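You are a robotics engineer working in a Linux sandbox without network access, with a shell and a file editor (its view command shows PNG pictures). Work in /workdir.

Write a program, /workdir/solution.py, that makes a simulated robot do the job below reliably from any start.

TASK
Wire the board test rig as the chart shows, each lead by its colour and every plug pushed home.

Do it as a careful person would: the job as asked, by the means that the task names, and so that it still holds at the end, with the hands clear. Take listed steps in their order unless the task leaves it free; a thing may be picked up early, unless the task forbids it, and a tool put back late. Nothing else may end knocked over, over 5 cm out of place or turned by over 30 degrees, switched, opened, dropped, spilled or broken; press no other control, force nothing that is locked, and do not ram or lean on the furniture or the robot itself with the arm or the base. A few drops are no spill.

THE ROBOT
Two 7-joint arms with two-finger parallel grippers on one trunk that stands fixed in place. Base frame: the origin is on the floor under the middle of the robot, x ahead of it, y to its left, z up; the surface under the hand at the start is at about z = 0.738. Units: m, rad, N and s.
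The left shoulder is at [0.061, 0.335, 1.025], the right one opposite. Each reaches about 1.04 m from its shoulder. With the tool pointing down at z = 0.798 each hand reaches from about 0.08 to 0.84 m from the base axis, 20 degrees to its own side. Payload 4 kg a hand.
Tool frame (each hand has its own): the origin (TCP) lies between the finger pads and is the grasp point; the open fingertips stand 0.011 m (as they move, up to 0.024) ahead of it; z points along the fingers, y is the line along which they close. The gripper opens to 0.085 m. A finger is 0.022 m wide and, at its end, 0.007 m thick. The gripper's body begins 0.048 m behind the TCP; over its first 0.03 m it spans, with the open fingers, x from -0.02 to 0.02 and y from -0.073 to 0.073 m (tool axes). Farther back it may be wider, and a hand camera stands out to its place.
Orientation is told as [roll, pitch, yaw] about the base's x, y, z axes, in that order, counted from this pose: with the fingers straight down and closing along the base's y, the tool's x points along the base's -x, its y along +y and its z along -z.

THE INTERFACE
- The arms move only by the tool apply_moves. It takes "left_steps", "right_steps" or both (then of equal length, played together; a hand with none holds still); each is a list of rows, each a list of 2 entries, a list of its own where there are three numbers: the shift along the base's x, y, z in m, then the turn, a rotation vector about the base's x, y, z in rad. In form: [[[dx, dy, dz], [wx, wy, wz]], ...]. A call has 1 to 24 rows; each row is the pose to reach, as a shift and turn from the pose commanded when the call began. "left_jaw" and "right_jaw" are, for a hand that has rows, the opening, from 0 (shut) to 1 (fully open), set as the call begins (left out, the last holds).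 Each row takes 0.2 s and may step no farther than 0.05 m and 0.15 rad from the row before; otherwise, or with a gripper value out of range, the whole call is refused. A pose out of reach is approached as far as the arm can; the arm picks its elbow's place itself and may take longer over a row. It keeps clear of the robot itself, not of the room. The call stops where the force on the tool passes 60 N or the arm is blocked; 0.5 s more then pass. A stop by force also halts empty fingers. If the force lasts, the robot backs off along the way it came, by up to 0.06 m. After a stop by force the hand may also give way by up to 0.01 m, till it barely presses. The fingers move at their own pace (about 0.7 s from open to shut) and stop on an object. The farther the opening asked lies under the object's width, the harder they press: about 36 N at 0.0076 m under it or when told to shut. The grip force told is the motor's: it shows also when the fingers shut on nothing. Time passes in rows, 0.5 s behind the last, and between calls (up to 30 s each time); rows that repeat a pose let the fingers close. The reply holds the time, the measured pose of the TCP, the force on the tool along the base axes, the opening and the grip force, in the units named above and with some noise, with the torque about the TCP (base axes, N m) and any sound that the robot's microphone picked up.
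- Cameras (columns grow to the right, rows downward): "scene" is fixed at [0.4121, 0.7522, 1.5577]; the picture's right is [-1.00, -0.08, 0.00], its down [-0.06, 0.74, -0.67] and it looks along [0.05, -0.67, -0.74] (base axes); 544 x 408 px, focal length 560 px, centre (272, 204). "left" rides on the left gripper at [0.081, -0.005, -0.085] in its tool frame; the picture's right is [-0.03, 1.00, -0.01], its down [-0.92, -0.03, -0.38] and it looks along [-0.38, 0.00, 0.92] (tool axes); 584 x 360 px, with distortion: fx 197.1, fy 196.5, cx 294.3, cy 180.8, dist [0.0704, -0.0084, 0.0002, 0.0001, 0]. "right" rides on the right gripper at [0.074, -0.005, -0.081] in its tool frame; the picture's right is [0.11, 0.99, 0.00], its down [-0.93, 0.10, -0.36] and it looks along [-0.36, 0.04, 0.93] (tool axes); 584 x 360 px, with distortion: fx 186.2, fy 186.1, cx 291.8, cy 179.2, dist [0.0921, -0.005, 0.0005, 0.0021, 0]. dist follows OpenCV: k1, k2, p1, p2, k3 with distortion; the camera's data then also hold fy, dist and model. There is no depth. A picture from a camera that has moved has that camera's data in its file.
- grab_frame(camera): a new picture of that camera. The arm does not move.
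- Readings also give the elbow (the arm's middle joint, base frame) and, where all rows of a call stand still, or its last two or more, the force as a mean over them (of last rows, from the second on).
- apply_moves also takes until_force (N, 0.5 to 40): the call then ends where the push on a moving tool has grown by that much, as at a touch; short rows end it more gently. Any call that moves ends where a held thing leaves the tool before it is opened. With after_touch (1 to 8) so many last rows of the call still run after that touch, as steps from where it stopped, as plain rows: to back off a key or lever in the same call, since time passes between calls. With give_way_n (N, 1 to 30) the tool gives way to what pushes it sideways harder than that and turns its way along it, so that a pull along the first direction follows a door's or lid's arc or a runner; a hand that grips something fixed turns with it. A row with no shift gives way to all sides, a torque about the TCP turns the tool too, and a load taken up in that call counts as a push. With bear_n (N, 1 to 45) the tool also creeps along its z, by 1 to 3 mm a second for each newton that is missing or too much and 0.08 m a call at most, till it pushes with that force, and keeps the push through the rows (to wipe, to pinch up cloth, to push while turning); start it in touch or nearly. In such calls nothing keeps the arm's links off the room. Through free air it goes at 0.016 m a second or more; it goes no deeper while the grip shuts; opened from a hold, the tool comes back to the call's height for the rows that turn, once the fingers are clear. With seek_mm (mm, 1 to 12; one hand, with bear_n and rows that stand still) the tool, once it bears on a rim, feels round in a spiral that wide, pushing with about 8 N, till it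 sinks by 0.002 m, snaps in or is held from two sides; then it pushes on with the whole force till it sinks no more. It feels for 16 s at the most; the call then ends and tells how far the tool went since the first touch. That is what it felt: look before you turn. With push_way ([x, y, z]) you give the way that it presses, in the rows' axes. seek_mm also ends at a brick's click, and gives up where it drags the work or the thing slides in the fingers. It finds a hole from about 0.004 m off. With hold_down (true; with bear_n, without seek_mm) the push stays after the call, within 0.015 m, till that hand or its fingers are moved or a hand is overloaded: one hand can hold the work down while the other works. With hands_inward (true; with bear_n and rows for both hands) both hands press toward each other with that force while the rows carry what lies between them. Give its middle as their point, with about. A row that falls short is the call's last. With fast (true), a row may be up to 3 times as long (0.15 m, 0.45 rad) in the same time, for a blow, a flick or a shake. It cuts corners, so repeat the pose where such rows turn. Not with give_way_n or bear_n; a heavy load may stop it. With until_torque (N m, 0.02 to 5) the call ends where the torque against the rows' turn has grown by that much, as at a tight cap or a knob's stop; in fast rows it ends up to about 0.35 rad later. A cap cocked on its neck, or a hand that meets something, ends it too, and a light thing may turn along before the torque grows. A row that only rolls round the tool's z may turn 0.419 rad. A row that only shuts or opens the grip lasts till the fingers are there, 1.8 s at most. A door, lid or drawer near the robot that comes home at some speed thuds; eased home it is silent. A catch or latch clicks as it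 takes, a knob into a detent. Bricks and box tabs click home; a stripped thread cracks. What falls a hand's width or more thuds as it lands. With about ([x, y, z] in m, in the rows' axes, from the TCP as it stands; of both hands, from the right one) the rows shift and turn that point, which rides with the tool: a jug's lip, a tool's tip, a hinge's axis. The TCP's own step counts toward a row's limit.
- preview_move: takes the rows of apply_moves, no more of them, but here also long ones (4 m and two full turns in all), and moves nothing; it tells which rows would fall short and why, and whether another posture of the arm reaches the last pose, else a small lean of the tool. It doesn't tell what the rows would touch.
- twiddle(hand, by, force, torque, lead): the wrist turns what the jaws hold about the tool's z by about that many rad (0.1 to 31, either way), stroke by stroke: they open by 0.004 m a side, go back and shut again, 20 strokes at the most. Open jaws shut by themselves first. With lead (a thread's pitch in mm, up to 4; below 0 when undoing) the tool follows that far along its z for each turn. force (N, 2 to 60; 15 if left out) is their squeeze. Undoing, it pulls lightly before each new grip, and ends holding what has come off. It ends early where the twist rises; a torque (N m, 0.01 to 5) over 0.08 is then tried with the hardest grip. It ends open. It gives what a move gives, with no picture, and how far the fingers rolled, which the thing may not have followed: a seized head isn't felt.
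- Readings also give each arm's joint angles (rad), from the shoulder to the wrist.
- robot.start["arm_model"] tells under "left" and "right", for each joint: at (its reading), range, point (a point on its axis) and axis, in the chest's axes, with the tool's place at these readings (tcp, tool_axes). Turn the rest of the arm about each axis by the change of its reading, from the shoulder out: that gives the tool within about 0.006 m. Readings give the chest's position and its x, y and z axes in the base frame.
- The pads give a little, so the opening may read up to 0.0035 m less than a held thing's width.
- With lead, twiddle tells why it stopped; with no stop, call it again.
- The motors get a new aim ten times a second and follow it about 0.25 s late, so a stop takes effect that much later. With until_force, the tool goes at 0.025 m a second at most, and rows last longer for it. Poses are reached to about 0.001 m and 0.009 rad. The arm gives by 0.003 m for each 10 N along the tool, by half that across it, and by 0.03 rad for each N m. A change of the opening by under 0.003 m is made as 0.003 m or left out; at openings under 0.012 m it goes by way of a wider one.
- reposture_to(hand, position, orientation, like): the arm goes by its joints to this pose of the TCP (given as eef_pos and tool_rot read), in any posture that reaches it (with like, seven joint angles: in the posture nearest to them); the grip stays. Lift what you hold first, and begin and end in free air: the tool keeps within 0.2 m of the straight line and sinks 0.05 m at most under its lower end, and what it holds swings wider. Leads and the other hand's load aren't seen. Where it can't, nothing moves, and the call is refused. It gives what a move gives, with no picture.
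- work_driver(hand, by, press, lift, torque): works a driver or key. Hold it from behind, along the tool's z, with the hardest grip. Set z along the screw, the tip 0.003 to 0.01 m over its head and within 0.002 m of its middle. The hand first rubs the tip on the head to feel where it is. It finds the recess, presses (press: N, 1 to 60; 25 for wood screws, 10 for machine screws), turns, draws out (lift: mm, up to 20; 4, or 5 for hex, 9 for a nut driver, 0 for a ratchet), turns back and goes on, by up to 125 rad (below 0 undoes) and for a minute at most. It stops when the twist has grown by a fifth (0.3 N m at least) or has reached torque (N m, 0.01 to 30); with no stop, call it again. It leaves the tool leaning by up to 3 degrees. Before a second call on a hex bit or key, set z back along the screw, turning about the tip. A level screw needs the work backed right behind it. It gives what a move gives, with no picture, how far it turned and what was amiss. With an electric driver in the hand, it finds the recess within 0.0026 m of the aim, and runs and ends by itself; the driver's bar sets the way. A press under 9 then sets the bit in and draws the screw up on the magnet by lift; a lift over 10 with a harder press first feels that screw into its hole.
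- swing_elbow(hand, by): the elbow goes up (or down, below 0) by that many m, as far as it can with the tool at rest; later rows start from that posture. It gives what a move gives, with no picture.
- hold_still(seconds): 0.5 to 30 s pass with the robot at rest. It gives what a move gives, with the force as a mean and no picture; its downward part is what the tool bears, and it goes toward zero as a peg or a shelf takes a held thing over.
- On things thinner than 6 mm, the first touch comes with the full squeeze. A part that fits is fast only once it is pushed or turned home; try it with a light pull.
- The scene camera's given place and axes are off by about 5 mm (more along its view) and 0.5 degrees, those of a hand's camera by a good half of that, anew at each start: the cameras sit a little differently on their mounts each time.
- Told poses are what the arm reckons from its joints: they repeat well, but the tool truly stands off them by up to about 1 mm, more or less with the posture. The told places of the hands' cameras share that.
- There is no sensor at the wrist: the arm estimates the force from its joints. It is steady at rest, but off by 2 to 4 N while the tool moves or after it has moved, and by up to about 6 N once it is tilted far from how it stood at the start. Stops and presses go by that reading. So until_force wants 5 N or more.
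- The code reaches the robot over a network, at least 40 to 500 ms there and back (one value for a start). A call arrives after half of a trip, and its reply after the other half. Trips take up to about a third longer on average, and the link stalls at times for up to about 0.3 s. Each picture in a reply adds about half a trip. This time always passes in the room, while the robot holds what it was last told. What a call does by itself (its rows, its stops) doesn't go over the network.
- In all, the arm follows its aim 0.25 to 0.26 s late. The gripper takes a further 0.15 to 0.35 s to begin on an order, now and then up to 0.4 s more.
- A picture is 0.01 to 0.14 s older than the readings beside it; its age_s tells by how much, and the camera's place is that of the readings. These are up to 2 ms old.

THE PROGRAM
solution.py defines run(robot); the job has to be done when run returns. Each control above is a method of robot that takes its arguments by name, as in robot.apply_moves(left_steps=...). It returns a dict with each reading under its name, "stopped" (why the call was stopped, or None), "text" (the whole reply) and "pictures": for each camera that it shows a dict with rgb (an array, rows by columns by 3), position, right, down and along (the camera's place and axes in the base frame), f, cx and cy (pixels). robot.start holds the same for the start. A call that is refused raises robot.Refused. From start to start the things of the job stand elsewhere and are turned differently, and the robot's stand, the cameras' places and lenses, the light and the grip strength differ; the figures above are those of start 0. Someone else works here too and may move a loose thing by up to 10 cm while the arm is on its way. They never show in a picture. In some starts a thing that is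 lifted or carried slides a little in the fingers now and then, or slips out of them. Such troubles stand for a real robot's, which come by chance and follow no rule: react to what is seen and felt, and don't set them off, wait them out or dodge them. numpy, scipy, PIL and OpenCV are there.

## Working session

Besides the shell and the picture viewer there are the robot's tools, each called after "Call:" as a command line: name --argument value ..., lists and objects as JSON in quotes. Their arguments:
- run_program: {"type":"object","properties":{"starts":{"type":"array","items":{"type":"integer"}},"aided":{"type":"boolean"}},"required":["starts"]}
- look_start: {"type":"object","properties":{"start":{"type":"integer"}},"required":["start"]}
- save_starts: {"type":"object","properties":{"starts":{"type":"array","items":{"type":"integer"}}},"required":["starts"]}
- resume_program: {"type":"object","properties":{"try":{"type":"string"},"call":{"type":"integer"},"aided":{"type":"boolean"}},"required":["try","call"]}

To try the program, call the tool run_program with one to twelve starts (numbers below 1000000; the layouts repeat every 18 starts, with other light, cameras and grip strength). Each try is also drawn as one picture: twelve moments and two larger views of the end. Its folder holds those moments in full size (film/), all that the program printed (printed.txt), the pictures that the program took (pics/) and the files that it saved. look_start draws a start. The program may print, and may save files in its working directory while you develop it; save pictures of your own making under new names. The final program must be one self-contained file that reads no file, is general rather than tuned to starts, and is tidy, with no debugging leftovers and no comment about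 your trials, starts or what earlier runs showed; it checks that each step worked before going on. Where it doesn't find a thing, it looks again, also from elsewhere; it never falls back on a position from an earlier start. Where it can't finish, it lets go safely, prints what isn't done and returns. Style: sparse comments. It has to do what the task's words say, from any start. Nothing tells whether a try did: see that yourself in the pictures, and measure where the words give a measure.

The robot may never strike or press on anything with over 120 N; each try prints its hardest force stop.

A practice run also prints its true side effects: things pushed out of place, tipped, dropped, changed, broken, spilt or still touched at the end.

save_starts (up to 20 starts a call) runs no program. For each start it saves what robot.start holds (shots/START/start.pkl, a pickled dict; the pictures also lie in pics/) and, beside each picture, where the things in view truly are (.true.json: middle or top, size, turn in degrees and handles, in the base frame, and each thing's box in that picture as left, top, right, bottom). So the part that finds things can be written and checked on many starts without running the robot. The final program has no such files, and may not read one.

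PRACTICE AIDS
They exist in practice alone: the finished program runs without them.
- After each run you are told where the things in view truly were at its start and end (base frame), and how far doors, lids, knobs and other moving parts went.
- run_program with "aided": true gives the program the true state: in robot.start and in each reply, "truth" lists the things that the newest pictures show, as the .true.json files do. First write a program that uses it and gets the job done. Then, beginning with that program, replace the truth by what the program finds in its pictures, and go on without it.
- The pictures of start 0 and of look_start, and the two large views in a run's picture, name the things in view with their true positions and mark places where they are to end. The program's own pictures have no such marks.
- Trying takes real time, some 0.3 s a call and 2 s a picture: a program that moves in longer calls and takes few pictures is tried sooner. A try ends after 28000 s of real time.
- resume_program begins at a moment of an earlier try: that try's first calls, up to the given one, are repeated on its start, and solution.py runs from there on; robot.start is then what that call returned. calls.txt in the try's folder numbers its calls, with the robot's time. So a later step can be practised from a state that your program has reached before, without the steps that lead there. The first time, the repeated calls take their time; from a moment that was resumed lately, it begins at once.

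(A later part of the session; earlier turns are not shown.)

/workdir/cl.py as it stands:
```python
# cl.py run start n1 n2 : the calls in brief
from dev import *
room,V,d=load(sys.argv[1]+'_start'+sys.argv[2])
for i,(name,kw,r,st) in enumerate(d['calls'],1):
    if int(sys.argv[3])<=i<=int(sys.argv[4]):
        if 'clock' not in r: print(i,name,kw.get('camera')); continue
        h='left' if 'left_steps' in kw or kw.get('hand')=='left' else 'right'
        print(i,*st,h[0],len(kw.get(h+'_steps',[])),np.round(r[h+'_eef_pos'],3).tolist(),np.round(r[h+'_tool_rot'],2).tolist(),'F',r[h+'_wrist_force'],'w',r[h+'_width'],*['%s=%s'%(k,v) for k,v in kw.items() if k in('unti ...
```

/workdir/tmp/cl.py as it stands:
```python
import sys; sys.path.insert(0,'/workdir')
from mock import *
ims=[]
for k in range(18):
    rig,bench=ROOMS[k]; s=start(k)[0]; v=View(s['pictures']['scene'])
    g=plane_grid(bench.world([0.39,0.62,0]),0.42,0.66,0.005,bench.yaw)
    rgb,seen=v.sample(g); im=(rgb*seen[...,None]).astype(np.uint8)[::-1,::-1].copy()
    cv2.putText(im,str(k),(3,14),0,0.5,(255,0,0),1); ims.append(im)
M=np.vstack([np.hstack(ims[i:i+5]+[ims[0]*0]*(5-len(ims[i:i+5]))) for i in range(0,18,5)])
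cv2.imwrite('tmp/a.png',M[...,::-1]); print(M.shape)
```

```bash
cd /workdir && cat src/h_job.py
```

```text
from g_hands import *

# Leads whose loops can hang off the rig's edges come first. The adapter stays free for long, to hold the rig by.
ORDER = {"white": 0, "green": 0.03, "blue": 0.06, "black": 0.09, "red": 0.12, "yellow": 0.15, "grey": 0.6}
PATIENCE = (4, 8, 12)  # setbacks after which a lead has to wait till the others have had their turn
TIME_ALLOWED = 7200
VANTAGES = ((0.03, 0.34), (0.0, 0.46), (0.13, 0.26), (-0.08, 0.26), (-0.14, 0.08))  # round the rig, in the bench's axes


class Job:
    def __init__(self, body, wiring):
        self.body, self.room, self.hands, self.wiring = body, body.room, Hands(body), wiring
        self.grounds, self.loose_ends, self.tried, self.bad_spots = [], {}, defaultdict(list), defaultdict(list)
        self.colour, self.setbacks, self.second_tries = None, dict.fromkeys(wiring, 0), defaultdict(int)

    def free_sockets(self, colour):
        return [name for name in self.wiring[colour] if name not in self.room.filled]

    def anchor(self, colour):
        """The socket that already holds one end of this lead, if any."""
        return next((name for name in self.wiring[colour] if name in self.room.filled), None)

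    def open_leads(self):
        for limit in PATIENCE:
            colours = [colour for colour in ORDER if self.free_sockets(colour) and self.setbacks[colour] < limit]
            if colours:
                return colours
        return []

    def side_of(self, point):
        return "left" if self.room.rig.local(point)[1] > 0 else "right"

    def look_down(self, point, distance):
        hand = self.side_of(point)
        park(self.body, other(hand), point)
        yaws = np.degrees(GIVING_YAW[hand] + self.room.bench.yaw) + np.array([0, 30, -30, 90, -90, 180])
        return Ground(self.body.look_at(hand, at_height(point, self.room.rig.table), distance, yaws, [5, -10, 25, 45], 0.12), self.room)

    def look_around(self, turn):
        """Looks at the bench on both sides of the rig, from elsewhere at each turn."""
        x, y = VANTAGES[turn]
        grounds = [self.look_down(self.room.rig.centre + self.room.bench.axes @ [x, SIDES[side] * y, 0], 0.32)
                   for side in sorted(HANDS, key=lambda hand: self.body.aims[hand][2])]
        self.grounds = self.grounds[:2 * turn] + grounds
        return grounds

    def places(self, grounds, colour=None):
        """Places on the bench where a plug can be picked up again, and what speaks against each; this colour is no hindrance."""
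        room = self.room
        grid = plane_grid(at_height(room.rig.centre, room.rig.table), 0.3, 0.55, 0.002, room.bench.yaw)
        taken, hidden = zip(*[clutter(ground, grid, set(ORDER) - {colour}) for ground in grounds])
        bulky = np.max([np.multiply(*ground.view.sample(grid, ground.bulky)) for ground in grounds], 0)
        crowding = (spread(30.0 * np.any(taken, 0) + 4 * np.all(hidden, 0), 41) + spread(20 * bulky, 81))[::10, ::10].ravel()
        places = grid[::10, ::10].reshape(-1, 3)
        reach = np.where(room.rig.local(places)[:, 1] > 0, *[self.body.span(hand, places) for hand in HANDS])
        margin = np.minimum.reduce([room.on_bench(places), room.from_board(places) - 0.03,
                                    room.distance(places + 0.15 * UP) - 0.04, 0.75 - reach])
        costs = crowding + [20, 10, 15] @ np.maximum([0.11 - margin, 0.26 - room.bench.local(places)[:, 1], 0.4 - reach], 0)
        return places[margin > 0.06], costs[margin > 0.06]

    def spots(self, colour, sockets, hand=None):
        """The best places for the loose end of a lead that a hand takes to one of these sockets, as (cost, socket, place)."""
        room, (places, costs), found = self.room, self.places(self.grounds, colour), []
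        for place in self.bad_spots[colour]:
            costs += np.exp(-np.linalg.norm((places - place)[:, :2], axis=1) ** 2 / 0.04 ** 2)
        if hand:
            costs += 80 * np.maximum(self.body.span(hand, places) - 0.78, 0) ** 2
        for socket in sockets:
            foot = at_height(room.rig.socket(socket), room.rig.table)
            length = np.linalg.norm(places - foot, axis=1)
            totals = costs + 6 * length * np.mean(room.from_board(np.linspace(foot, places, 20)) < 0, 0) + 5 * (0.27 - length)
            found += [(totals[i], socket, places[i]) for i in np.flatnonzero((0.17 < length) & (length < 0.27))]
        if not found:
            raise Trouble("there is no room for the lead's loose end")
        found.sort(key=lambda spot: spot[0])
        best = found[:1]
        for spot in found:
            if (spot[1] == best[0][1] and self.side_of(spot[2]) == self.side_of(best[0][2])
                    and all(np.linalg.norm(spot[2] - kept[2]) > 0.035 for kept in best)):
                best.append(spot)
        return best[:15]

    def lines(self):
        """The best stretches of bench for a whole lead on either side of the rig, as (cost, first place, last place)."""
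        (places, costs), found = self.places(self.grounds, self.colour), []
        for place, cost in zip(places[::2], costs[::2]):
            totals = costs + 30 * np.abs(np.linalg.norm(places - place, axis=1) - 0.16)
            away = np.linalg.norm((place - self.loose_ends[self.colour])[:2])
            found.append((cost + totals.min() + 3 * away, places[totals.argmin()], place))
        found.sort(key=lambda line: line[0])
        return [line for side in HANDS for line in [line for line in found if self.side_of(line[2]) == side][:35]]

    def shifts(self, ground, cord, end):
        """The best (cost, shift) pairs for the end of a lead that lies badly."""
        socket = self.anchor(cord.colour)
        places, costs = self.places([ground], socket and cord.colour)
        shifts = (places - end) * [1, 1, 0]
        costs += 20 * np.abs(np.linalg.norm(shifts, axis=1) - 0.07) + 12 * np.maximum(shifts @ cord.axis, 0)
        costs += 30 * clutter(ground, cord.centre + np.linspace(0.15, 1, 30)[:, None, None] * shifts, ORDER)[0].mean(0)
        if socket:
            costs += 60 * np.maximum(np.linalg.norm(places - self.room.rig.socket(socket), axis=1) - 0.24, 0)
        return [(costs[i], shifts[i]) for i in np.argsort(costs)[:12]]

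    def move_aside(self, ground, colour):
        """Moves a lead to where there is more room, by its cord and if possible just behind a plug; tells the place."""
        plugs, options = find_plugs(ground, [colour])[:len(self.free_sockets(colour))], []
        guesses = [plug._replace(kind=CORD, centre=plug.centre - 0.04 * plug.axis, score=0.5) for plug in plugs]
        for cord in find_cords(ground, colour) + guesses:
            way = min((nose_of(plug) - cord.centre for plug in plugs), key=np.linalg.norm,
                      default=0.02 * unit(cord.centre - self.room.rig.centre))
            if np.linalg.norm(way) > 0.045 if plugs else self.setbacks[colour]:
                cord = pointed(cord, way)
                options.append((4 * np.linalg.norm(way) + 2 * finger_room(ground, cord, 0.08)[0] - cord.score, cord, way))
        for _, cord, way in sorted(options, key=lambda option: option[0] + 0.3 * self.tries(option[1]))[:6]:
            hand, shifts = self.side_of(cord.centre), self.shifts(ground, cord, cord.centre + way)
            view = self.hands.close_view(hand, cord, partial(self.hands.ways_aside, shifts))
            piece = view and free_piece(view, cord, 0.065, plugs)
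            if piece:
                self.note(cord)
                return cord.centre + way + self.hands.drag(hand, piece, finger_room(view, piece, 0)[1], shifts)
        return None

    def note(self, plug):
        self.colour, self.loose_ends[plug.colour] = plug.colour, plug.centre
        self.tried[plug.colour].append(plug.centre)

    def tries(self, plug):
        return sum(np.linalg.norm(plug.centre - place) < (0.02 if plug.kind is CORD else 0.01) for place in self.tried[plug.colour])

    def take_plug(self, grounds, costs):
        """Takes a plug that lies free, of one of the colours that costs are given for; each setback makes it less choosy."""
        options = []
        for ground in grounds:
            for plug in find_plugs(ground, list(costs)):
                crowding, tries, setbacks = finger_room(ground, plug, 0.08)[0], self.tries(plug), self.setbacks[plug.colour]
                if crowding < 0.12 + 0.03 * setbacks and tries < 2 + setbacks // 3:
                    options.append((costs[plug.colour] + 2 * crowding + 0.2 * tries - plug.score - 0.05 * (plug.kind.name == "wide"), plug))
        return any(self.try_plug(plug) for _, plug in sorted(options, key=lambda option: option[0])[:6])

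    def try_plug(self, guess):
        """Takes a plug if a close look bears out that it lies free; looks again if it points another way."""
        hand, socket, plug = self.side_of(guess.centre), self.anchor(guess.colour), guess
        anchor = socket and self.room.rig.socket(socket)
        for _ in range(2):
            view, expected = self.hands.close_view(hand, plug, partial(self.hands.ways_up, anchor)), plug.axis
            if not view:
                return False
            plug = plug_near(view, plug)
            if plug.score < 0.6 or plug.axis @ expected > 0.9:
                break
        self.note(guess)
        crowding, opening = finger_room(view, plug, 0.25)
        if plug.score < 0.6 or crowding > 0.055 + 0.025 * self.setbacks[plug.colour]:
            return False
        self.hands.pick(hand, plug, opening, anchor)
        return True

    def fetch_near(self, place, colour):
        """Takes a plug from near this place, after moving its lead aside if need be."""
        for moves_left in (2, 1, 0):
            ground = self.look_down(place, 0.26)
            if self.take_plug([ground], {colour: 0}):
                return True
            place = self.move_aside(ground, colour) if moves_left else None
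            if place is None:
                return False

    def fetch(self, colours):
        """Searches the bench for a plug of one of these colours and takes it."""
        for turn in range(len(VANTAGES)):
            grounds = self.look_around(turn)
            costs = {colour: 0.15 * self.spots(colour, self.wiring[colour])[0][0] + ORDER[colour] + 0.05 * self.setbacks[colour]
                     for colour in colours}
            if self.take_plug(grounds, costs):
                return True
            for colour in sorted(costs, key=costs.get):
                traces = [plug for ground in grounds for plug in find_plugs(ground, [colour])]
                traces = traces or [cord for ground in grounds for cord in find_cords(ground, colour)]
                if traces and self.fetch_near(max(traces, key=lambda trace: trace.score).centre, colour):
                    return True
        return False

    def plug_in(self, socket, slack):
        self.hands.insert(socket, slack)
        self.room.filled[socket] = self.colour
        self.hands.leave_plug(socket)
        if self.hands.count_seated() < len(self.room.filled):
            raise Trouble("a plug was heard coming out")

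    def toward(self, socket, place):
        return 0.04 * unit(at_height(place - self.room.rig.socket(socket), 0)) + 0.035 * UP

    def seat_first(self, spots):
        socket = spots[0][1]
        self.loose_ends[self.colour] = place = self.hands.lay_out(spots)
        self.second_tries[self.colour] = 0
        self.plug_in(socket, self.toward(socket, place))

    def begin_lead(self):
        if not self.fetch(self.open_leads()):
            raise Trouble("no plug can be taken")
        sockets, hold = self.wiring[self.colour], self.hands.hold
        spots = self.spots(self.colour, {"wide": sockets[:1], "slim": sockets[1:]}.get(hold.kind.name, sockets), other(hold.hand))
        _, socket, place = spots[0]
        self.hands.hand_over(socket, self.toward(socket, place), spot=place)
        self.seat_first(spots)

    def slack_side(self, first, second):
        """The side of the line between two sockets where a loop of cord covers the fewest empty ones."""
        rig = self.room.rig
        side, middle = unit(np.cross(UP, rig.socket(second) - rig.socket(first))), (rig.socket(first) + rig.socket(second)) / 2
        empty = np.array([rig.socket(name) for name in SOCKETS if name not in self.room.filled]) - middle
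        return min((side, -side), key=lambda way: np.exp(-np.linalg.norm(empty - 0.07 * way, axis=1) ** 2 / 0.08 ** 2).sum())

    def finish_lead(self):
        colour, place = self.colour, self.loose_ends[self.colour]
        anchor, (socket,) = self.anchor(colour), self.free_sockets(colour)
        self.second_tries[colour] += 1
        if self.second_tries[colour] > 2 or not (self.fetch_near(place, colour) or self.take_plug(self.look_around(0), {colour: 0})):
            self.bad_spots[colour].append(place)
            self.hands.unplug(anchor)
            self.seat_first(self.spots(colour, [anchor], self.hands.hold.hand))
            raise Trouble("its second plug had to be laid out anew")
        slack = 0.08 * self.slack_side(anchor, socket) + 0.11 * UP
        self.hands.hand_over(socket, slack, anchor=self.room.rig.socket(anchor))
        self.plug_in(socket, slack)

    def lay_aside(self):
        """Lays the lead that is in hand where it can be taken up afresh."""
        hand, anchor = self.hands.hold.hand, self.anchor(self.colour)
        park(self.body, other(hand), self.loose_ends[self.colour])
        if anchor:
            self.hands.put_down([(cost, place, place) for cost, _, place in self.spots(self.colour, [anchor], hand)], 0.17)
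        else:
            self.hands.put_down(self.lines(), HANG + 0.03)
        self.loose_ends[self.colour] = self.body.aims[hand][:3]

    def clear_hands(self):
        for hand in HANDS:
            self.hands.let_go(hand)
        for hand in HANDS:
            park(self.body, hand, self.room.rig.centre)

    def view_rig(self):
        rig, hand = self.room.rig, self.body.nearest(self.room.rig.centre)
        park(self.body, other(hand), rig.centre)
        return self.body.look_at(hand, rig.centre, 0.3, np.degrees(rig.yaw) + np.array([180, 160, 200]), [22, 38], 0.18)

    def check_rig(self):
        """Sees whether the rig has been moved; if a plug was heard coming out, feels for it and pushes it home again."""
        body, room, hands, view = self.body, self.room, self.hands, self.view_rig()
        rig = room.follow_rig(view, 0.62) or room.rig
        doubts = {name: room.rig_top.bareness(view, rig, name) + 0.2 * (colour == self.colour) + 0.1 * (i + 1 == len(room.filled))
                  for i, (name, colour) in enumerate(room.filled.items())}
        for name in sorted(doubts, key=doubts.get, reverse=True):
            if hands.count_seated() >= len(room.filled):
                break
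            if hands.regrip(name) is None:
                del room.filled[name]
            else:
                hands.push_home(body.aims[hands.hold.hand], FIRM_PUSH)
                hands.leave_plug(name)

    def clear_rig(self):
        """Takes the lead back to the bench if it has fallen on the rig."""
        room, top = self.room, RigGround(self.view_rig(), self.room)
        hand, guesses = self.body.nearest(room.rig.centre), find_plugs(top, [self.colour])
        if set(look_alikes(self.colour)).isdisjoint(room.filled.values()):
            guesses += find_cords(top, self.colour)
        guesses.sort(key=lambda guess: 0.3 * self.tries(guess) + finger_room(top, guess, 0.08)[0] - guess.score)
        for guess, sign in product(guesses[:4], (1, -1)):
            guess = pointed(guess, sign * room.rig.axes[:, 0])
            view = room.from_plugs(nose_of(guess)) > 0.02 and self.hands.close_view(hand, guess, self.hands.ways_off)
            piece = view and free_piece(view, guess, 0.2)
            if piece and room.from_plugs(nose_of(piece)) > 0.02:
                self.note(guess)
                self.hands.lift_off(hand, piece, finger_room(view, piece, 0)[1])
                self.loose_ends[self.colour] = room.rig.world([0, 0.3 * SIDES[hand], 0])
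                self.lay_aside()
                return

    def attempt(self, step):
        try:
            step()
        except Trouble as trouble:
            print("Setback with the %s lead: %s." % (self.colour, trouble))
            return False
        return True

    def recover(self):
        """Puts things in order after a setback; a lead that was lost or keeps failing may lie on the rig."""
        lost = self.hands.hold is not None or self.setbacks[self.colour] > 2
        if self.hands.holding():
            lost = not self.attempt(self.lay_aside)
        self.attempt(self.clear_hands)
        for _ in range(3):
            if not lost or self.anchor(self.colour) or self.attempt(self.clear_rig):
                break
            self.attempt(self.clear_hands)
        self.attempt(self.check_rig)

    def work(self):
        while self.open_leads() and self.body.state["clock"] < TIME_ALLOWED:
            self.colour = max(self.open_leads(), key=lambda colour: self.anchor(colour) is not None)
            if not self.attempt(self.finish_lead if self.anchor(self.colour) else self.begin_lead):
                self.setbacks[self.colour] += 1
                self.recover()
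            elif not self.open_leads():
                self.attempt(self.check_rig)
        self.attempt(self.clear_hands)


def run(robot):
    body = Body(robot, robot.start)
    wiring = survey(body)
    if wiring is None:
        print("Not done: no lead is wired, as the rig and its chart couldn't be made out.")
        return
    job = Job(body, wiring)
    job.work()
    for colour in wiring:
        if job.free_sockets(colour):
            print("Not done: the %s lead isn't in %s." % (colour, " and ".join(job.free_sockets(colour))))
    if job.hands.count_seated() < len(job.room.filled):
        print("Not done: a plug that was heard coming out isn't home again.")
```

```bash
cd /workdir && sed -n 1,290p src/g_hands.py
```

```text
from f_survey import *

HANG = 0.37  # from a held plug down to the tip of the lead's loose end
PINCH = 0.0085  # how much of a plug's body the picking hand holds
LIGHT_PULL, FIRM_PULL = 7, 16  # N; the rig has to be held against the firm one
LEANS = (0, 0.22, 0.44)  # of the hand against a plug that it pushes; leaning, it reaches farther
FIRM_PUSH = {"bear_n": 45, "give_way_n": 2}
LOOP_HEIGHT = 0.21  # no cord that is plugged in at both ends reaches a hand this high over the rig
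STRIDES = ((-0.05, 0), (0, 0.028), (0, -0.02))  # of the rig's end from where it stood: ahead and outward
DRAW = 0.7  # the slope at which a cord is drawn from under the board

# A plug in a hand: the front of its body in the tool's axes, and the tool's pitch at which its pin points down.
Hold = namedtuple("Hold", "hand kind nose lean")


def pinched(hand, kind):
    """Held from above by the front of its body, the pin on the camera's side."""
    clearance = -0.0004 if kind is CORD else 0.0007
    return Hold(hand, kind, np.array([PINCH - FINGER_HALF, 0, FINGER_END - kind.height / 2 + clearance]), -np.pi / 2)


def held_lengthwise(hand, kind, lean):
    """Held from behind by the rest of its body."""
    out = PINCH + 0.002 + FINGER_HALF * np.sin(lean)
    return Hold(hand, kind, np.array([-out * np.sin(lean), 0, FINGER_END + out * np.cos(lean)]), lean)


def nose_of(plug):
    return plug.centre + plug.axis * plug.kind.body / 2


def at_height(point, z):
    return np.array([point[0], point[1], z])


def both_ways(yaw, goal):
    turn = wrap(goal - yaw)
    return yaw + turn, yaw + turn - np.copysign(2 * np.pi, turn)


def withdrawn(aim):
    return shifted(aim, aim_axes(aim) @ [0.01, 0, -0.1])


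def offering(hold, point, yaw):
    """The aim that holds a plug out from the side, its rear tipped toward the robot so that the cord droops that way."""
    return aim_at(point, hold.nose, yaw, -1.4, 0.6 * SIDES[hold.hand])


def taking(hold, point, offer):
    """The way in to a plug that is held out; closing across the other hand's grip sets the plug straight."""
    ahead, over, beyond = aim_axes(offer).T
    over = over * np.sign(over[2])
    yaw, pitch, roll = angles_of(np.column_stack([over, np.cross(ahead, over), ahead]), np.pi)
    at = aim_at(point, hold.nose, yaw, pitch + hold.lean, roll)
    above = shifted(at, 0.06 * over - 0.04 * ahead)
    return shifted(above, 0.06 * beyond + 0.015 * UP), above, shifted(at, -0.012 * ahead), at


class Hands:
    """Picks plugs off the bench, passes them from hand to hand and pushes them home."""

    def __init__(self, body):
        self.body, self.room, self.hold, self.seated = body, body.room, None, {}
        self.catches, self.strides, self.rig_stood = 0, cycle(STRIDES), body.room.rig

    def check_hold(self, hold):
        """A flat plug that lay askew may be held across its corners."""
        width, kind = self.body.width(hold.hand), hold.kind
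        if not kind.width - (0.0028 if kind is CORD else 0.0013) < width < kind.width + (0.0026 if kind.width > kind.height else 0.0013):
            raise Trouble("the %s hand doesn't hold it as it should" % hold.hand)

    def holding(self):
        return self.hold is not None and self.body.width(self.hold.hand) > 0.0005

    def draws(self, hold, plug, grip):
        """(cost, aims) that draw the cord out along the plug, if it may run under the rig's board."""
        rig, line = self.room.rig, nose_of(plug) - np.outer(np.linspace(0, 0.2, 21), plug.axis)
        near = line[self.room.from_board(line) < np.linspace(0.015, 0.05, 21)]
        if not len(near):
            return []
        outward, found = rig.axes[:, 1] * np.sign(rig.local(plug.centre)[1]), []
        for cost, way in ((0, plug.axis + outward), (0.2, outward), (0.4, plug.axis)):
            yaw, slope = both_ways(grip[3], heading(way) + np.pi)[0], unit(way) * np.cos(DRAW) + UP * np.sin(DRAW)
            found.append((cost, [aim_at(near[0] + length * slope, hold.nose, yaw, DRAW)
                                 for length in (max(np.linalg.norm(line[0] - near[0]), 0.08), 0.36)]))
        return found

    def meets(self, giver, anchor):
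        """(cost, place) for passing a plug on, best first: so high that its lead hangs free, or near the lead's other end."""
        rig, found = self.room.rig, []
        handy = np.array([self.body.arms[giver].shoulder[0] + 0.47, rig.centre[1], 0])
        for ahead, aside in product((0, -0.08, 0.08), (0, -0.05, 0.05, -0.1, 0.1, 0.15)):
            by = np.array([ahead, SIDES[giver] * aside, 0])
            place = rig.centre + by + (HANG + 0.03) * UP if anchor is None else anchor + by + [0.05, -0.05 * SIDES[giver], 0.19]
            found.append((2 * np.linalg.norm((place - handy)[:2]) + 40 * (anchor is not None) * by @ by, place))
        return sorted(found, key=lambda meet: meet[0])

    def lifts(self, hold, start, anchor=None, draws=()):
        """Costs and paths up, till the lead hangs free or toward its other end's socket, and on to the other hand."""
        rig, up, found = self.room.rig, raised(start, 0.06), []
        if anchor is None:
            aside = np.copysign(0.29, rig.local(start[:3])[1])
            tops = [rig.centre + self.room.bench.axes @ [x, aside, HANG] for x in (0.02, -0.06, -0.13)]
        else:
            tops = [at_height(anchor + share * (start[:3] - anchor), rig.top + 0.16) for share in (0.6, 0.3)]
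        meet = self.meets(hold.hand, anchor)[0][1]
        meets = list(product((meet, meet - [0, 0.05 * SIDES[hold.hand], 0]), (0, -0.5, 0.5)))
        for (i, top), yaw, pitch in product(enumerate(tops), both_ways(start[3], GIVING_YAW[hold.hand]), (0, -0.4, -0.8)):
            high, offers = aim_at(top, hold.nose, yaw, pitch), [offering(hold, place, yaw + turn) for place, turn in meets]
            for (cost, aims), offer in product([*draws, (2 * bool(draws), [up, (2 * up + high) / 3])], offers):
                found.append((cost + 0.05 * i, [raised(start, 0.03), *aims, high, offer, withdrawn(offer)]))
        return zip(*found)

    def ways_up(self, anchor, hold, plug, grip):
        return self.lifts(hold, grip, anchor, self.draws(hold, plug, grip) if anchor is None else [])

    def ways_aside(self, shifts, hold, cord, grip):
        return zip(*[(cost, [raised(grip, 0.035), shifted(grip, by + 0.035 * UP), shifted(grip, by + 0.003 * UP)]) for cost, by in shifts])

    def ways_off(self, hold, piece, grip):
        return zip(*[(back, [raised(grip, 0.12), shifted(grip, [-back, 0, HANG])]) for back in (0, 0.06, 0.12)])

    def close_view(self, hand, plug, ways):
        """Looks straight down on a plug, if the hand can take it and go on by one of the ways."""
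        body, hold = self.body, pinched(hand, plug.kind)
        grip = aim_at(nose_of(plug), hold.nose, heading(plug.axis) + np.pi)
        view = aim_at(nose_of(plug) + 0.14 * UP, body.eyes[hand], grip[3])
        if self.room.from_board(view[:3]) < 0.06:
            view[2] = max(view[2], self.room.rig.top + 0.07)
        costs, paths = ways(hold, plug, grip)
        plans = body.plan(hand, [[view, raised(grip, view[2] - grip[2]), grip, *path] for path in paths], costs)
        if not plans:
            return None
        body.start_best(plans, jaw=0.025)
        return (RigGround if plug.centre[2] > self.room.rig.top else Ground)(body.look(hand), self.room)

    def pinch(self, hand, plug, opening, kinds, ways):
        """Takes a plug or a cord of one of these kinds where it lies; tells the aim of the grip and the best way on."""
        body, hold, now = self.body, pinched(hand, plug.kind), self.body.aims[hand]
        grip = aim_at(nose_of(plug), hold.nose, both_ways(now[3], heading(plug.axis) + np.pi)[0])
        above = raised(grip, now[2] - grip[2])
        costs, paths = ways(hold, plug, grip)
        path = paths[body.choose(hand, [[above, grip, *path] for path in paths], np.array(costs))]
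        body.travel(hand, above, raised(grip, 0.022), jaw=opening, step=0.03)
        body.travel(hand, grip, step=0.005)
        if body.force(hand)[2] > 16:
            raise Trouble("a finger came down on something")
        body.grip(hand, 0)
        kind = min(kinds, key=lambda kind: abs(kind.width - body.width(hand)))
        pos, axes = body.pose(hand)
        nose = (nose_of(plug) + (kind.height - plug.kind.height) / 2 * UP - pos) @ axes
        hold = hold._replace(kind=kind, nose=nose * [1, 0, 1])
        self.check_hold(hold)
        self.hold = hold
        return grip, path

    def pick(self, hand, plug, opening, anchor):
        grip, lift = self.pinch(hand, plug, opening, kinds_of(plug.colour), partial(self.ways_up, anchor))
        if anchor is not None:
            self.body.travel(hand, *lift[:4], step=0.03)
        elif not self.pull(LIGHT_PULL, *lift[:4]):
            self.free_lead(grip)

    def drag(self, hand, cord, opening, shifts):
        """Moves a cord by the best of these (cost, shift) pairs; tells the shift."""
        grip, path = self.pinch(hand, cord, opening, [CORD], partial(self.ways_aside, shifts))
        self.body.travel(hand, *path, step=0.015)
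        self.let_go(hand)
        return (path[-1] - grip)[:3]

    def lift_off(self, hand, piece, opening):
        """Lifts a lead off the rig by any piece of it."""
        grip, path = self.pinch(hand, piece, opening, [CORD, *kinds_of(piece.colour)], self.ways_off)
        if not self.pull(LIGHT_PULL, *path):
            self.body.move(hand, raised(grip, 0.02), step=0.015)
            self.let_go(hand)
            raise Trouble("it is caught on the rig")

    def pull(self, force, *aims):
        """Lifts a lead on with care; tells whether it came along."""
        came = self.body.feel(self.hold.hand, force, *aims)
        self.check_hold(self.hold)
        return came

    def free_lead(self, grip):
        """Draws out a lead that is caught under the board while the other hand lifts the rig, or else lays its plug back."""
        body, hold, rig, back = self.body, self.hold, self.room.rig, (raised(grip, 0.04), raised(grip, 0.013))
        edge, outward = rig.world(np.clip(rig.local(grip[:3]), *BOARD_BOX)), rig.axes[:, 1] * SIDES[hold.hand]
        outs = [aim_at(edge + 0.27 * (np.cos(slope) * rot_z(turn) @ outward + np.sin(slope) * UP), hold.nose, grip[3], pitch)
                for slope, turn, pitch in product((0.5, 0.9), (0, -0.5, 0.5), (0.4, 0))]
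        costs, lifts = self.lifts(hold, grip, None, [(0.05 * i, [back[0], out]) for i, out in enumerate(outs)])
        helper = other(hold.hand)
        try:
            body.travel(hold.hand, *back, step=0.015)
            with self.rig_held(helper, SIDES[hold.hand]) as gripped:
                lift, start = lifts[body.choose(hold.hand, [lift[:4] for lift in lifts], np.array(costs))], body.aims[helper]
                for height, tilt in ((0.022, -0.15 * rot_z(start[3])[:, 0] @ rig.axes[:, 1]), (0.026, 0)):
                    heave = [*0.003 * outward[:2], height, 0, 0, tilt] if gripped else [0, 0, -0.018, 0, 0, 0]
                    body.move(helper, *np.linspace(body.aims[helper], start + heave, 8))
                    if self.pull(FIRM_PULL, *lift[:4]):
                        return
            raise Trouble("its cord is caught under the rig")
        except Trouble:
            jammed = np.linalg.norm(body.aims[hold.hand][:3] - edge) > 0.25
            if self.holding():
                body.move(hold.hand, *[shifted(aim, 0.04 * jammed * outward) for aim in back], step=0.015)
            self.let_go(hold.hand)
            self.catches += 2 if jammed else 1
            if self.catches >= 2:
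                self.step_rig(hold.hand)
            raise

    def step_rig(self, hand):
        """Lifts the rig's end off a cord that runs round a foot, and sets it down a little aside."""
        body, side, (ahead, outward), self.catches = self.body, SIDES[hand], next(self.strides), 0
        with self.rig_held(hand, side) as gripped:
            rig, up = self.room.rig, raised(body.aims[hand], 0.026)
            if np.linalg.norm(rig.centre - self.rig_stood.centre) > 0.05:
                self.rig_stood = rig
            goal = Rig(*self.rig_stood.world([ahead / 2, side * outward, 0]), self.rig_stood.yaw - side * ahead / 0.32)
            over = [*goal.world(rig.local(up[:3])), up[3] + goal.yaw - rig.yaw, *up[4:]]
            if gripped:
                body.move(hand, *[up] * 8, over, raised(over, -0.028), step=0.003)

    @contextmanager
    def rig_held(self, hand, side):
        """Holds one end of the rig by the module that the fingers can span; tells whether they got round it."""
        body, rig = self.body, self.room.rig
        x0, x1 = np.divide(MODULES["adapter" if side > 0 else "ammeter"][0][:2], 1000)
        reaches = [(0.157, 0)] * (side == SIDES[hand]) + [(0.157, 0.3), (0.157, 0.45), (0.14, 0.45), (0.14, 0.6), (0.125, 0.65)]
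        options = [(np.array([(x0 + x1) / 2, side * y, -0.018]), rig.yaw + np.pi + sign * side * np.pi / 2, sign * pitch)
                   for y, pitch in reaches for sign in (-1, 1)]
        grips = [aim_at(rig.world(place), OPEN_TIPS, yaw, pitch) for place, yaw, pitch in options]
        plans = body.plan(hand, [[raised(grip, 0.07), raised(grip, 0.025)] for grip in grips], 0.1 * np.arange(len(grips)))
        place, yaw, pitch = options[body.start_best(plans, jaw=FULL_OPENING).index]
        seen = self.room.follow_rig(body.look(hand)) or rig
        for play in (0, 0.0015, -0.0015, 0.003, -0.003):
            aim = aim_at(seen.world(place + [play, 0, 0]), OPEN_TIPS, yaw + seen.yaw - rig.yaw, pitch)
            body.travel(hand, raised(aim, 0.03), step=0.02)
            if body.move(hand, aim, until_force=12) or body.aims[hand][2] < aim[2] + 0.007:
                body.grip(hand, 0)
                break
        start = body.aims[hand]
        try:
            yield x1 - x0 - 0.005 < body.width(hand) < FULL_OPENING - 0.0003
        finally:
            self.leave_rig(hand, start)

    def leave_rig(self, hand, grip):
        """Sets the rig down and lets go; comes down again if the fingers bind on the module."""
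        body = self.body
        for _ in range(4):
            pos, axes = body.pose(hand)
            low = np.array([*pos[:2], grip[2], angles_of(axes, grip[3])[0], *grip[4:]])
            body.move(hand, low, step=0.004)
            body.grip(hand, FULL_OPENING)
            if body.feel(hand, 10, raised(low, 0.035)):
                break
        self.shed_cords(hand)
        park(body, hand, self.room.rig.centre)

    def layings(self, hold, yaw, socket, place, poses):
        """Paths that set a lead's hanging end down, for (turn from the arm's line, pitch) poses of the hand."""
        inward, paths = unit(at_height(self.room.rig.socket(socket) - place, 0)), []
        yaw = both_ways(yaw, heading(self.body.arms[hold.hand].shoulder - place))[0]
        for turn, pitch in poses:
            top = (place - (0.04 + 0.03 * pitch) * rot_z(yaw + turn)[:, 0]
                   + (0.24 + 0.045 * pitch + hold.kind.body + hold.kind.pin) * UP)
            points = [top + 0.02 * inward + 0.12 * UP, top + 0.02 * (UP - inward), top + 0.08 * inward - 0.06 * UP]
            paths.append([aim_at(point, hold.nose, yaw + turn, pitch + hold.lean) for point in points])
        return paths

    def lay_out(self, spots):
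        """Sets the lead's hanging end down at one of the (cost, socket, place) spots; tells the place."""
        yaw, poses = self.body.aims[self.hold.hand][3], list(product((0, -0.6, 0.6, -1.3, 1.3), (0, 0.45, 0.85, 1.2)))
        paths = [path for _, socket, place in spots for path in self.layings(self.hold, yaw, socket, place, poses)]
        best = self.body.choose(self.hold.hand, paths, np.repeat([spot[0] for spot in spots], len(poses)))
        self.body.travel(self.hold.hand, paths[best][0], step=0.03, swinging=True)
        self.body.travel(self.hold.hand, *paths[best][1:])
        return spots[best // len(poses)][2]

    def socket_yaws(self, kind, yaw):
        """The yaws round the given one at which a hand can seat this kind of plug."""
        if kind not in USB_KINDS:
            return yaw + np.radians(np.arange(-120, 121, 30))
        slot = self.room.rig.yaw + np.pi / 2 * (kind.width < kind.height)
        return [turn for flip in (0, np.pi) for turn in both_ways(yaw, slot + flip) if abs(turn - yaw) < 4]

    def deliveries(self, hold, yaw, socket, slack):
```

```bash
cd /workdir && sed -n 290,490p src/g_hands.py
```

```text
    def deliveries(self, hold, yaw, socket, slack):
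        """(cost, path) to the socket, such that the cord's slack comes down to one side; a straight arm pushes badly."""
        goal, found = self.room.rig.socket(socket), []
        tip, aside, low = goal + hold.kind.pin * UP, at_height(slack, 0), min(slack[2], 0.05)
        for turn in self.socket_yaws(hold.kind, yaw):
            home = aim_at(goal, hold.nose, turn, hold.lean)
            cost = 60 * max(0.035 - self.body.spare_reach(hold.hand, home), 0) - 0.4 * unit(aside) @ rot_z(turn)[:, 0]
            over = raised(home, hold.kind.pin + low)
            found += [(cost + 0.6 * (1 - share), [aim_at(tip + share * aside + slack[2] * UP, hold.nose, turn, hold.lean + 0.25),
                                                  shifted(over, share * aside), over, home]) for share in (1, 0.5, 0)]
        return found

    def hold_out(self, socket, slack, spot, anchor):
        """Holds the plug out where the other hand can take it and deliver it; gives that hand's plans and holds."""
        body, giving = self.body, self.hold
        taker, now = other(giving.hand), body.aims[giving.hand]
        holds = [held_lengthwise(taker, crosswise(giving.kind), lean) for lean in LEANS]
        facing = both_ways(now[3], GIVING_YAW[giving.hand])[0]
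        meets = list(product(self.meets(giving.hand, anchor), (0, -0.5, 0.5)))
        aims = [offering(giving, place, facing + turn) for (_, place), turn in meets]
        costs = np.array([cost + 0.2 * abs(turn) + body.ease(taker, taking(holds[0], place, aim)[0])
                          for ((cost, place), turn), aim in zip(meets, aims)])
        for limit in (3, 3.5, 4, 5, np.inf, np.inf):
            best = body.choose(giving.hand, [[aim, withdrawn(aim)] for aim in aims], costs)
            body.travel(giving.hand, aims[best])
            (pos, axes), options = body.pose(giving.hand), []
            for hold in holds:
                way = taking(hold, pos + axes @ giving.nose, aims[best])
                yaw = way[0][3]
                detours = [[]] if spot is None else self.layings(hold, yaw, socket, spot, [(-0.6, 0.45), (0.6, 0.45), (0, 1.2)])
                options += [(hold, cost + 2 * hold.lean, [*way, *detour, *path])
                            for detour in detours for cost, path in self.deliveries(hold, yaw, socket, slack)]
            plans = body.plan(taker, [option[2] for option in options], [option[1] for option in options], rival=False)
            if any(plan.cost < limit for plan in plans):
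                return plans, [option[0] for option in options]
            costs += np.exp(-np.linalg.norm((aims - aims[best]) / [0.1, 0.1, 0.1, 1, 1, 1], axis=1))
        raise Trouble("the hands find no place to pass the plug")

    def hand_over(self, socket, slack, spot=None, anchor=None):
        """The other hand takes the plug from behind, so that it can push along it."""
        body, giver, taker = self.body, self.hold.hand, other(self.hold.hand)
        plans, holds = self.hold_out(socket, slack, spot, anchor)
        plan = body.start_best(plans, jaw=0.044)
        self.check_hold(self.hold)
        aside, above, behind, at = plan.path[:4]
        body.travel(taker, above, (above + 3 * behind) / 4, behind, (behind + at) / 2, at, step=0.02)
        body.grip(taker, 0)
        try:
            self.check_hold(holds[plan.index])
        except Trouble:
            body.grip(taker, 0.044)
            body.travel(taker, behind, above, aside, step=0.02)
            raise
        body.grip(giver, 0.03)
        self.hold = holds[plan.index]
        body.move(giver, withdrawn(body.aims[giver]), step=0.025)
        self.check_hold(self.hold)
        park(body, giver, max(plan.path, key=lambda aim: SIDES[giver] * aim[1])[:3], body.sweep(taker, plan.path[4:]))

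    def hover(self, socket, slack):
        """Brings the plug over its socket; tells the aim at which it will be home."""
        body, hold, rig = self.body, self.hold, None
        for height in (0.03, 0.1, 0.03, 0.14, 0.06):
            if rig is not self.room.rig:
                rig = self.room.rig
                costs, paths = zip(*self.deliveries(hold, body.aims[hold.hand][3], socket, slack))
                *path, home = paths[body.choose(hold.hand, paths, np.array(costs))]
            body.travel(hold.hand, *path, raised(home, hold.kind.pin + height))
            view, path = body.look(hold.hand), []
            ring, score = find_ring(view, rig, socket, 0.006)
            seen = self.room.follow_rig(view, 0.76 if score > 0.65 else 0.68)
            if rig is self.room.rig and (score > 0.65 or seen):
                return shifted(home, (ring if score > 0.65 else seen.socket(socket)) - rig.socket(socket))
        raise Trouble(socket + " doesn't show")

    def insert(self, socket, slack):
        body, hold, home = self.body, self.hold, self.hover(socket, slack)
        hand, mouth = hold.hand, raised(home, hold.kind.pin + 0.0005)
        self.seated[socket] = hold.kind, home[3], slack
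        seeks = (1.5, 3.5, 5) if hold.kind in USB_KINDS else (4, 6, 8)
        for stir, seek, force in zip((0, 0.016, 0.02), seeks, (28, 34, 40)):
            body.travel(hand, raised(mouth, 0.004), step=0.01)
            self.check_hold(hold)
            if stir:  # the pin pushes aside any cord that lies in the way
                spiral = [shifted(mouth, min(turn / 6, 1) * stir * rot_z(turn)[:, 0]) for turn in np.linspace(0, 12.5, 20)]
                body.travel(hand, *spiral, raised(mouth, 0.002))
            if self.push_home(home, {"bear_n": force, "seek_mm": seek}, FIRM_PUSH):
                return
            depth = home[2] - body.aims[hand][2]
            body.shift(hand, (depth + hold.kind.pin + 0.0125) * UP, step=0.004)
            body.resync(hand)
            if depth > 0.0088:
                raise Trouble("the plug has given way in the fingers")
        raise Trouble("the plug didn't go into " + socket)

    def push_home(self, home, *pushes):
        """Pushes in these ways, unless the pin stays on the rim; tells whether the plug snapped in."""
        body, hand, seated = self.body, self.hold.hand, self.count_seated()
        for options in pushes:
            body.move(hand, *[body.aims[hand]] * 7, push_way=[0, 0, -1], **options)
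            sunk = -body.state.get("the %s tool went since the first touch" % hand, [0, 0, 0])[2]
            on_rim = sunk < 0.0005 and body.pose(hand)[0][2] > home[2] + self.hold.kind.pin - 0.001
            body.unload(hand)
            if self.count_seated() > seated or on_rim:
                break
        return self.count_seated() > seated

    def count_seated(self):
        """Each plug snaps as it goes home and pops as it comes out."""
        return self.body.heard.count("snap") - self.body.heard.count("pop")

    def regrip(self, socket, onward=()):
        """Grips a plug where it was seated; tells the aims at these further (height, tilt) pairs, or None if it isn't there."""
        body, (kind, yaw, _), goal = self.body, self.seated[socket], self.room.rig.socket(socket)
        hand, colour = body.nearest(goal), self.room.filled.pop(socket)
        options = [(held_lengthwise(hand, kind, lean), turn) for lean in LEANS for turn in self.socket_yaws(kind, yaw)]
        paths = [[aim_at(goal + height * UP, hold.nose, turn, hold.lean + tilt) for height, tilt in ((0.1, 0), (0, 0), *onward)]
                 for hold, turn in options]
        try:
            park(body, other(hand), goal)
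            plan = body.start_best(body.plan(hand, paths, [abs(turn - yaw) + 2 * hold.lean for hold, turn in options]), jaw=kind.width + 0.012)
            seen = self.room.follow_rig(body.look(hand)) or self.room.rig
            home, *rest = [shifted(aim, seen.socket(socket) - goal) for aim in plan.path[1:]]
            body.move(hand, home, until_force=15)
            body.grip(hand, 0)
        finally:
            self.room.filled[socket] = colour
        if abs(body.width(hand) - kind.width - 0.001) > 0.0025:
            return self.let_go(hand)
        self.hold = options[plan.index][0]
        return rest

    def unplug(self, socket):
        """Pulls a plug out again and lifts its lead clear."""
        body, aims = self.body, self.regrip(socket, [(0.03, 0), (HANG - 0.05, 0.5)])
        if aims is None:
            raise Trouble("the plug in %s can't be gripped" % socket)
        hand, seated = self.hold.hand, self.count_seated()
        body.move(hand, *aims[:1] * 10, step=0.003)
        if self.count_seated() == seated:
            body.relax(hand)
            self.leave_plug(socket)
            raise Trouble("the plug in %s doesn't come out" % socket)
        del self.room.filled[socket]
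        if not self.pull(LIGHT_PULL, aims[1]):
            raise Trouble("the lead is caught")

    def overhead(self, hand, height):
        """The aim straight up at this height over the rig, and back where the arm would be too short."""
        body = self.body
        aim = raised(body.aims[hand], max(self.room.rig.top + height - body.aims[hand][2], 0))
        back = unit(at_height(body.arms[hand].shoulder - aim[:3], 0))
        return shifted(aim, 1.2 * max(0.025 - body.spare_reach(hand, aim), 0) * back)

    def rise(self, hand):
        self.body.move(hand, self.overhead(hand, 0.15), step=0.025)
        self.body.resync(hand)

    def shed_cords(self, hand):
        """Rises out of the loops on the rig; steps aside where one hangs on a finger."""
        body = self.body
        for force, aside in ((7, 0.04), (9, -0.08), (12, 0.08), (15, -0.04)):
            if body.feel(hand, force, self.overhead(hand, LOOP_HEIGHT)):
                break
            body.shift(hand, aside * rot_z(body.aims[hand][3])[:, 1] - 0.015 * UP, step=0.015)
        body.resync(hand)

    def let_go(self, hand):
        self.hold = None
        self.body.grip(hand, self.body.width(hand) + 0.012)
        self.rise(hand)

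    def leave_plug(self, socket):
        """Draws the fingers sideways off a seated plug, away from its cord, and up; another way where they catch."""
        body, hand, self.hold = self.body, self.hold.hand, None
        start, slack = body.aims[hand], self.seated[socket][2]
        away = rot_z(start[3])[:, 0] * -np.copysign(0.02, rot_z(start[3])[:, 0] @ slack)
        body.grip(hand, body.width(hand) + 0.011)
        for way in (away, -away, 1.3 * away):
            aside = shifted(start, way + 0.002 * UP)
            body.move(hand, start, aside, raised(aside, 0.008), step=0.008)
            if body.feel(hand, 7, raised(aside, 0.07)):
                break
            body.move(hand, aside, step=0.012)
        self.shed_cords(hand)

    def put_down(self, lines, height):
        """Comes down from this height along one of the (cost, first place, last place) lines and lets go."""
        hold, rig = self.hold, self.room.rig
        self.rise(hold.hand)
        now, paths, costs = self.body.aims[hold.hand], [], []
        pitches = (0, -0.3) if hold.lean < 0 else (1.0, 0.7)
        for (cost, first, last), turn, pitch in product(lines, (0, -0.7, 0.7, -1.5, 1.5, -2.3, 2.3), pitches):
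            low = 0.009 + hold.kind.pin * np.cos(pitch - hold.lean)
            points = [at_height(first, rig.table + height), at_height(last, rig.table + low + 0.03), at_height(last, rig.table + low)]
            paths.append([aim_at(point, hold.nose, now[3] + turn, pitch) for point in points])
            costs.append(cost)
        high, *down = paths[self.body.choose(hold.hand, paths, np.array(costs))]
        self.body.travel(hold.hand, high, step=0.03, swinging=True)
        self.body.travel(hold.hand, *down, step=0.03)
        self.let_go(hold.hand)
```

```bash
cd /workdir && cat tmp/z.py; cat exp/e11.py exp/only.py; PYTHONPATH=$PYTHONPATH:.:src python3 tmp/z.py 051_start124 2,14,21,47; ls runs/051_start124/pics | tail -30
```

```text
from dev import *
room,V,d=load(sys.argv[1])
ims=[]
for n in map(int,sys.argv[2].split(',')):
    v=[v for v in V if v.n<=n and v.camera!='scene'][-1]; rig=Rig(*[u for u in V if u.n>v.n][0].rig)
    g=plane_grid(rig.world([-0.04,0.2,-0.046]),0.14,0.14,0.0008,rig.yaw); im=np.ascontiguousarray(v.sample(g)[0][::-1,::-1,::-1])
    cv2.putText(im,'%d %s'%(v.n,v.tag),(3,14),0,0.45,(255,0,255)); ims.append(im)
grid(ims,4)
WIRING={'grey':['DC OUT','DC IN'],'red':['REGULATOR +','AMMETER IN'],'black':['REGULATOR -','BAT -'],'yellow':['AMMETER OUT','BAT +'],'green':['TEST -','VOLTMETER -'],'blue':['TEST +','VOLTMETER +'],'white':['FLASHER USB','JIG USB']}
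TIME_LIMIT=1250
_ol=Job.open_leads
Job.open_leads=lambda s:[c for c in _ol(s) if c in('yellow',) and not s.anchor(c)]
def _run(robot):
    b=resumed(robot,'047_start124',307); j=Job(b,WIRING); j.colour='yellow'; CTX['Body']=b
    r=b.room.rig; j.hands.rig_stood=Rig(*(r.centre+[0.0058,-0.0066,0]),r.yaw-0.009); park(b,'right',r.world([0,0.2,0]))
    j.hands.step_rig('left')
    j.attempt(j.check_rig); j.attempt(lambda:j.fetch(['yellow']))
TIME_LIMIT=520
_ol=Job.open_leads
Job.open_leads=lambda s:[c for c in _ol(s) if c in('yellow','grey')]
352_left.json
352_left.png
354_left.json
354_left.png
366_left.json
366_left.png
369_left.json
369_left.png
372_right.json
372_right.png
375_left.json
375_left.png
383_right.json
383_right.png
402_left.json
402_left.png
414_scene.json
414_scene.png
```

```bash
cd /workdir && PYTHONPATH=$PYTHONPATH:.:src python3 tmp/z.py 051_start124 2,14,21,47 && python3 cl.py 051 124 0 120 | cut -c1-170 | tail -60
```

```text
1 step_rig l 17 [0.579, 0.238, 0.862] [-0.0, 0.0, -1.19] F [0.8, 1.1, 0.5] w 0.0851  
2 grab_frame left
3 step_rig l 3 [0.58, 0.237, 0.821] [-0.0, 0.0, -1.19] F [-0.3, -0.2, -0.1] w 0.0851  
4 step_rig l 1 [0.58, 0.237, 0.791] [-0.0, 0.0, -1.19] F [-0.2, 1.9, 1.8] w 0.0851 until_force=12  
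5 step_rig l 1 [0.58, 0.238, 0.792] [0.0, 0.0, -1.19] F [2.7, 2.0, 1.6] w 0.084  
6 step_rig l 21 [0.565, 0.236, 0.814] [-0.01, 0.01, -1.14] F [1.0, 5.8, -19.7] w 0.084  
7 step_rig l 21 [0.535, 0.23, 0.794] [-0.01, 0.01, -1.05] F [-6.7, 17.2, -3.7] w 0.084  
8 step_rig l 3 [0.535, 0.23, 0.795] [-0.0, 0.0, -1.05] F [-0.3, 0.3, -11.0] w 0.084  
9 step_rig l 1 [0.534, 0.23, 0.795] [-0.01, 0.0, -1.05] F [-0.6, 1.5, 0.9] w 0.0851  
10 step_rig l 1 [0.536, 0.23, 0.826] [0.0, 0.0, -1.05] F [-0.3, 0.6, 0.8] w 0.0851 until_force=10  
11 step_rig l 5 [0.535, 0.23, 1.007] [0.0, -0.0, -1.05] F [-1.1, 1.3, 0.4] w 0.0851 until_force=7  
12 step_rig l 9 [0.62, 0.48, 1.017] [0.0, -0.0, -1.05] F [0.1, 0.3, 0.6] w 0.0851  
13 check_rig l 17 [0.484, 0.033, 0.982] [-0.0, 0.39, -2.76] F [-0.2, 1.1, 1.4] w 0.0201  
14 grab_frame left
15 look_around l 14 [0.525, 0.342, 0.975] [-0.0, 0.09, -1.34] F [1.3, 1.0, 0.2] w 0.0201  
16 grab_frame left
17 look_around r 13 [0.637, -0.298, 0.997] [0.0, 0.04, -2.84] F [-0.5, -1.3, -1.2] w 0.0198  
18 look_around r 13 [0.654, -0.198, 0.976] [0.0, 0.09, 1.8] F [-0.7, -1.2, -0.9] w 0.0198  
19 grab_frame right
20 close_view l 20 [0.5, 0.308, 0.949] [0.0, 0.05, 2.29] F [0.6, 1.2, 0.1] w 0.0251  
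21 close_view l 19 [0.479, 0.277, 0.866] [-0.0, 0.0, -0.07] F [-0.2, 1.4, 1.0] w 0.0251  
22 grab_frame left
23 pick l 6 [0.394, 0.285, 0.793] [-0.0, 0.0, -0.07] F [0.3, 0.8, 0.3] w 0.0251  
24 pick l 5 [0.394, 0.285, 0.771] [-0.0, 0.0, -0.07] F [0.5, 0.0, 1.6] w 0.0251  
25 pick l 1 [0.395, 0.286, 0.771] [-0.0, 0.0, -0.07] F [0.4, -0.4, 1.6] w 0.0099  
26 pull l 20 [0.315, 0.396, 0.967] [-0.01, 0.7, -0.56] F [-0.2, -2.1, -2.1] w 0.0095 until_force=7 stopped in row 15 (left hand): 
27 free_lead l 16 [0.394, 0.287, 0.784] [0.0, 0.01, -0.06] F [-1.2, 1.9, 1.3] w 0.0095  
28 free_lead r 15 [0.534, 0.227, 0.86] [-0.0, -0.45, 2.1] F [-1.5, -1.0, -0.1] w 0.0851  
29 grab_frame right
30 free_lead r 3 [0.536, 0.226, 0.819] [-0.0, -0.45, 2.1] F [-2.0, -0.3, -0.2] w 0.0851  
31 free_lead r 1 [0.536, 0.226, 0.789] [-0.0, -0.45, 2.1] F [-1.7, -1.2, 0.0] w 0.0851 until_force=12  
32 free_lead r 1 [0.536, 0.227, 0.79] [-0.0, -0.45, 2.09] F [-0.8, 0.8, -0.3] w 0.084  
33 free_lead r 8 [0.53, 0.226, 0.795] [-0.08, -0.44, 2.13] F [4.7, 6.5, -10.9] w 0.0847  
34 pull l 20 [0.39, 0.385, 1.004] [0.01, 0.03, 1.69] F [1.9, -3.3, -5.4] w 0.0099 until_force=16 stopped in row 19 (left hand): 
35 free_lead r 8 [0.534, 0.228, 0.807] [-0.03, -0.44, 2.1] F [2.9, -4.1, -11.0] w 0.084  
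36 pull l 17 [0.339, 0.381, 0.885] [-0.0, -0.0, -0.06] F [0.2, 1.9, 0.2] w 0.0099 until_force=16  
37 pull l 17 [0.392, 0.384, 1.007] [0.01, 0.02, 1.72] F [0.6, -3.9, -6.0] w 0.0099 until_force=16 stopped in row 14 (left hand): 
38 free_lead r 6 [0.535, 0.229, 0.81] [0.01, -0.45, 2.09] F [-5.0, -7.6, 17.5] w 0.0836  
39 free_lead r 1 [0.534, 0.229, 0.81] [0.01, -0.45, 2.09] F [-1.8, -1.7, -0.9] w 0.0851  
40 free_lead r 1 [0.534, 0.228, 0.825] [-0.0, -0.44, 2.09] F [-1.6, -0.8, -1.0] w 0.0851 until_force=10  
41 free_lead r 5 [0.505, 0.192, 1.007] [-0.0, -0.44, 2.09] F [0.1, -1.2, -0.8] w 0.0851 until_force=7  
42 free_lead r 16 [0.62, -0.32, 1.016] [0.0, -0.01, 1.57] F [0.0, -1.1, -0.5] w 0.0851  
43 free_lead l 16 [0.377, 0.322, 0.789] [-0.0, -0.02, -0.07] F [2.8, 3.0, 9.7] w 0.0099  
44 free_lead l 1 [0.378, 0.322, 0.79] [0.0, -0.02, -0.07] F [-0.1, 0.7, 0.0] w 0.0217  
45 free_lead l 7 [0.374, 0.322, 0.948] [-0.0, -0.01, -0.06] F [-0.3, 0.9, 0.0] w 0.0217  
46 step_rig l 18 [0.532, 0.231, 0.86] [0.0, -0.0, 2.09] F [-0.1, 1.1, 0.6] w 0.0851  
47 grab_frame left
48 step_rig l 3 [0.529, 0.236, 0.82] [0.0, -0.0, 2.09] F [0.3, 0.8, 2.1] w 0.0851  
49 step_rig l 1 [0.529, 0.237, 0.79] [0.0, -0.0, 2.09] F [-0.6, 0.9, 0.6] w 0.0851 until_force=12  
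50 step_rig l 1 [0.529, 0.237, 0.79] [0.0, -0.0, 2.09] F [0.1, 0.1, 1.2] w 0.084  
51 step_rig l 22 [0.541, 0.239, 0.811] [0.01, 0.0, 2.05] F [1.7, -7.9, -23.8] w 0.084  
52 step_rig l 22 [0.572, 0.254, 0.794] [0.0, 0.0, 1.95] F [-2.7, -5.9, -5.0] w 0.084  
53 step_rig l 2 [0.571, 0.254, 0.794] [0.0, -0.0, 1.95] F [1.6, -2.2, -7.6] w 0.084  
54 step_rig l 1 [0.571, 0.254, 0.794] [0.01, -0.0, 1.95] F [-0.3, 0.3, -0.6] w 0.0851  
55 step_rig l 1 [0.572, 0.255, 0.826] [-0.0, 0.0, 1.95] F [0.3, 0.5, -0.3] w 0.0851 until_force=10  
56 step_rig l 5 [0.572, 0.255, 1.006] [0.0, 0.0, 1.95] F [-0.5, 1.1, 0.8] w 0.0851 until_force=7  
57 step_rig l 8 [0.62, 0.481, 1.017] [0.0, 0.0, 1.95] F [-0.5, 1.2, -0.8] w 0.0851  
58 grab_frame scene
```

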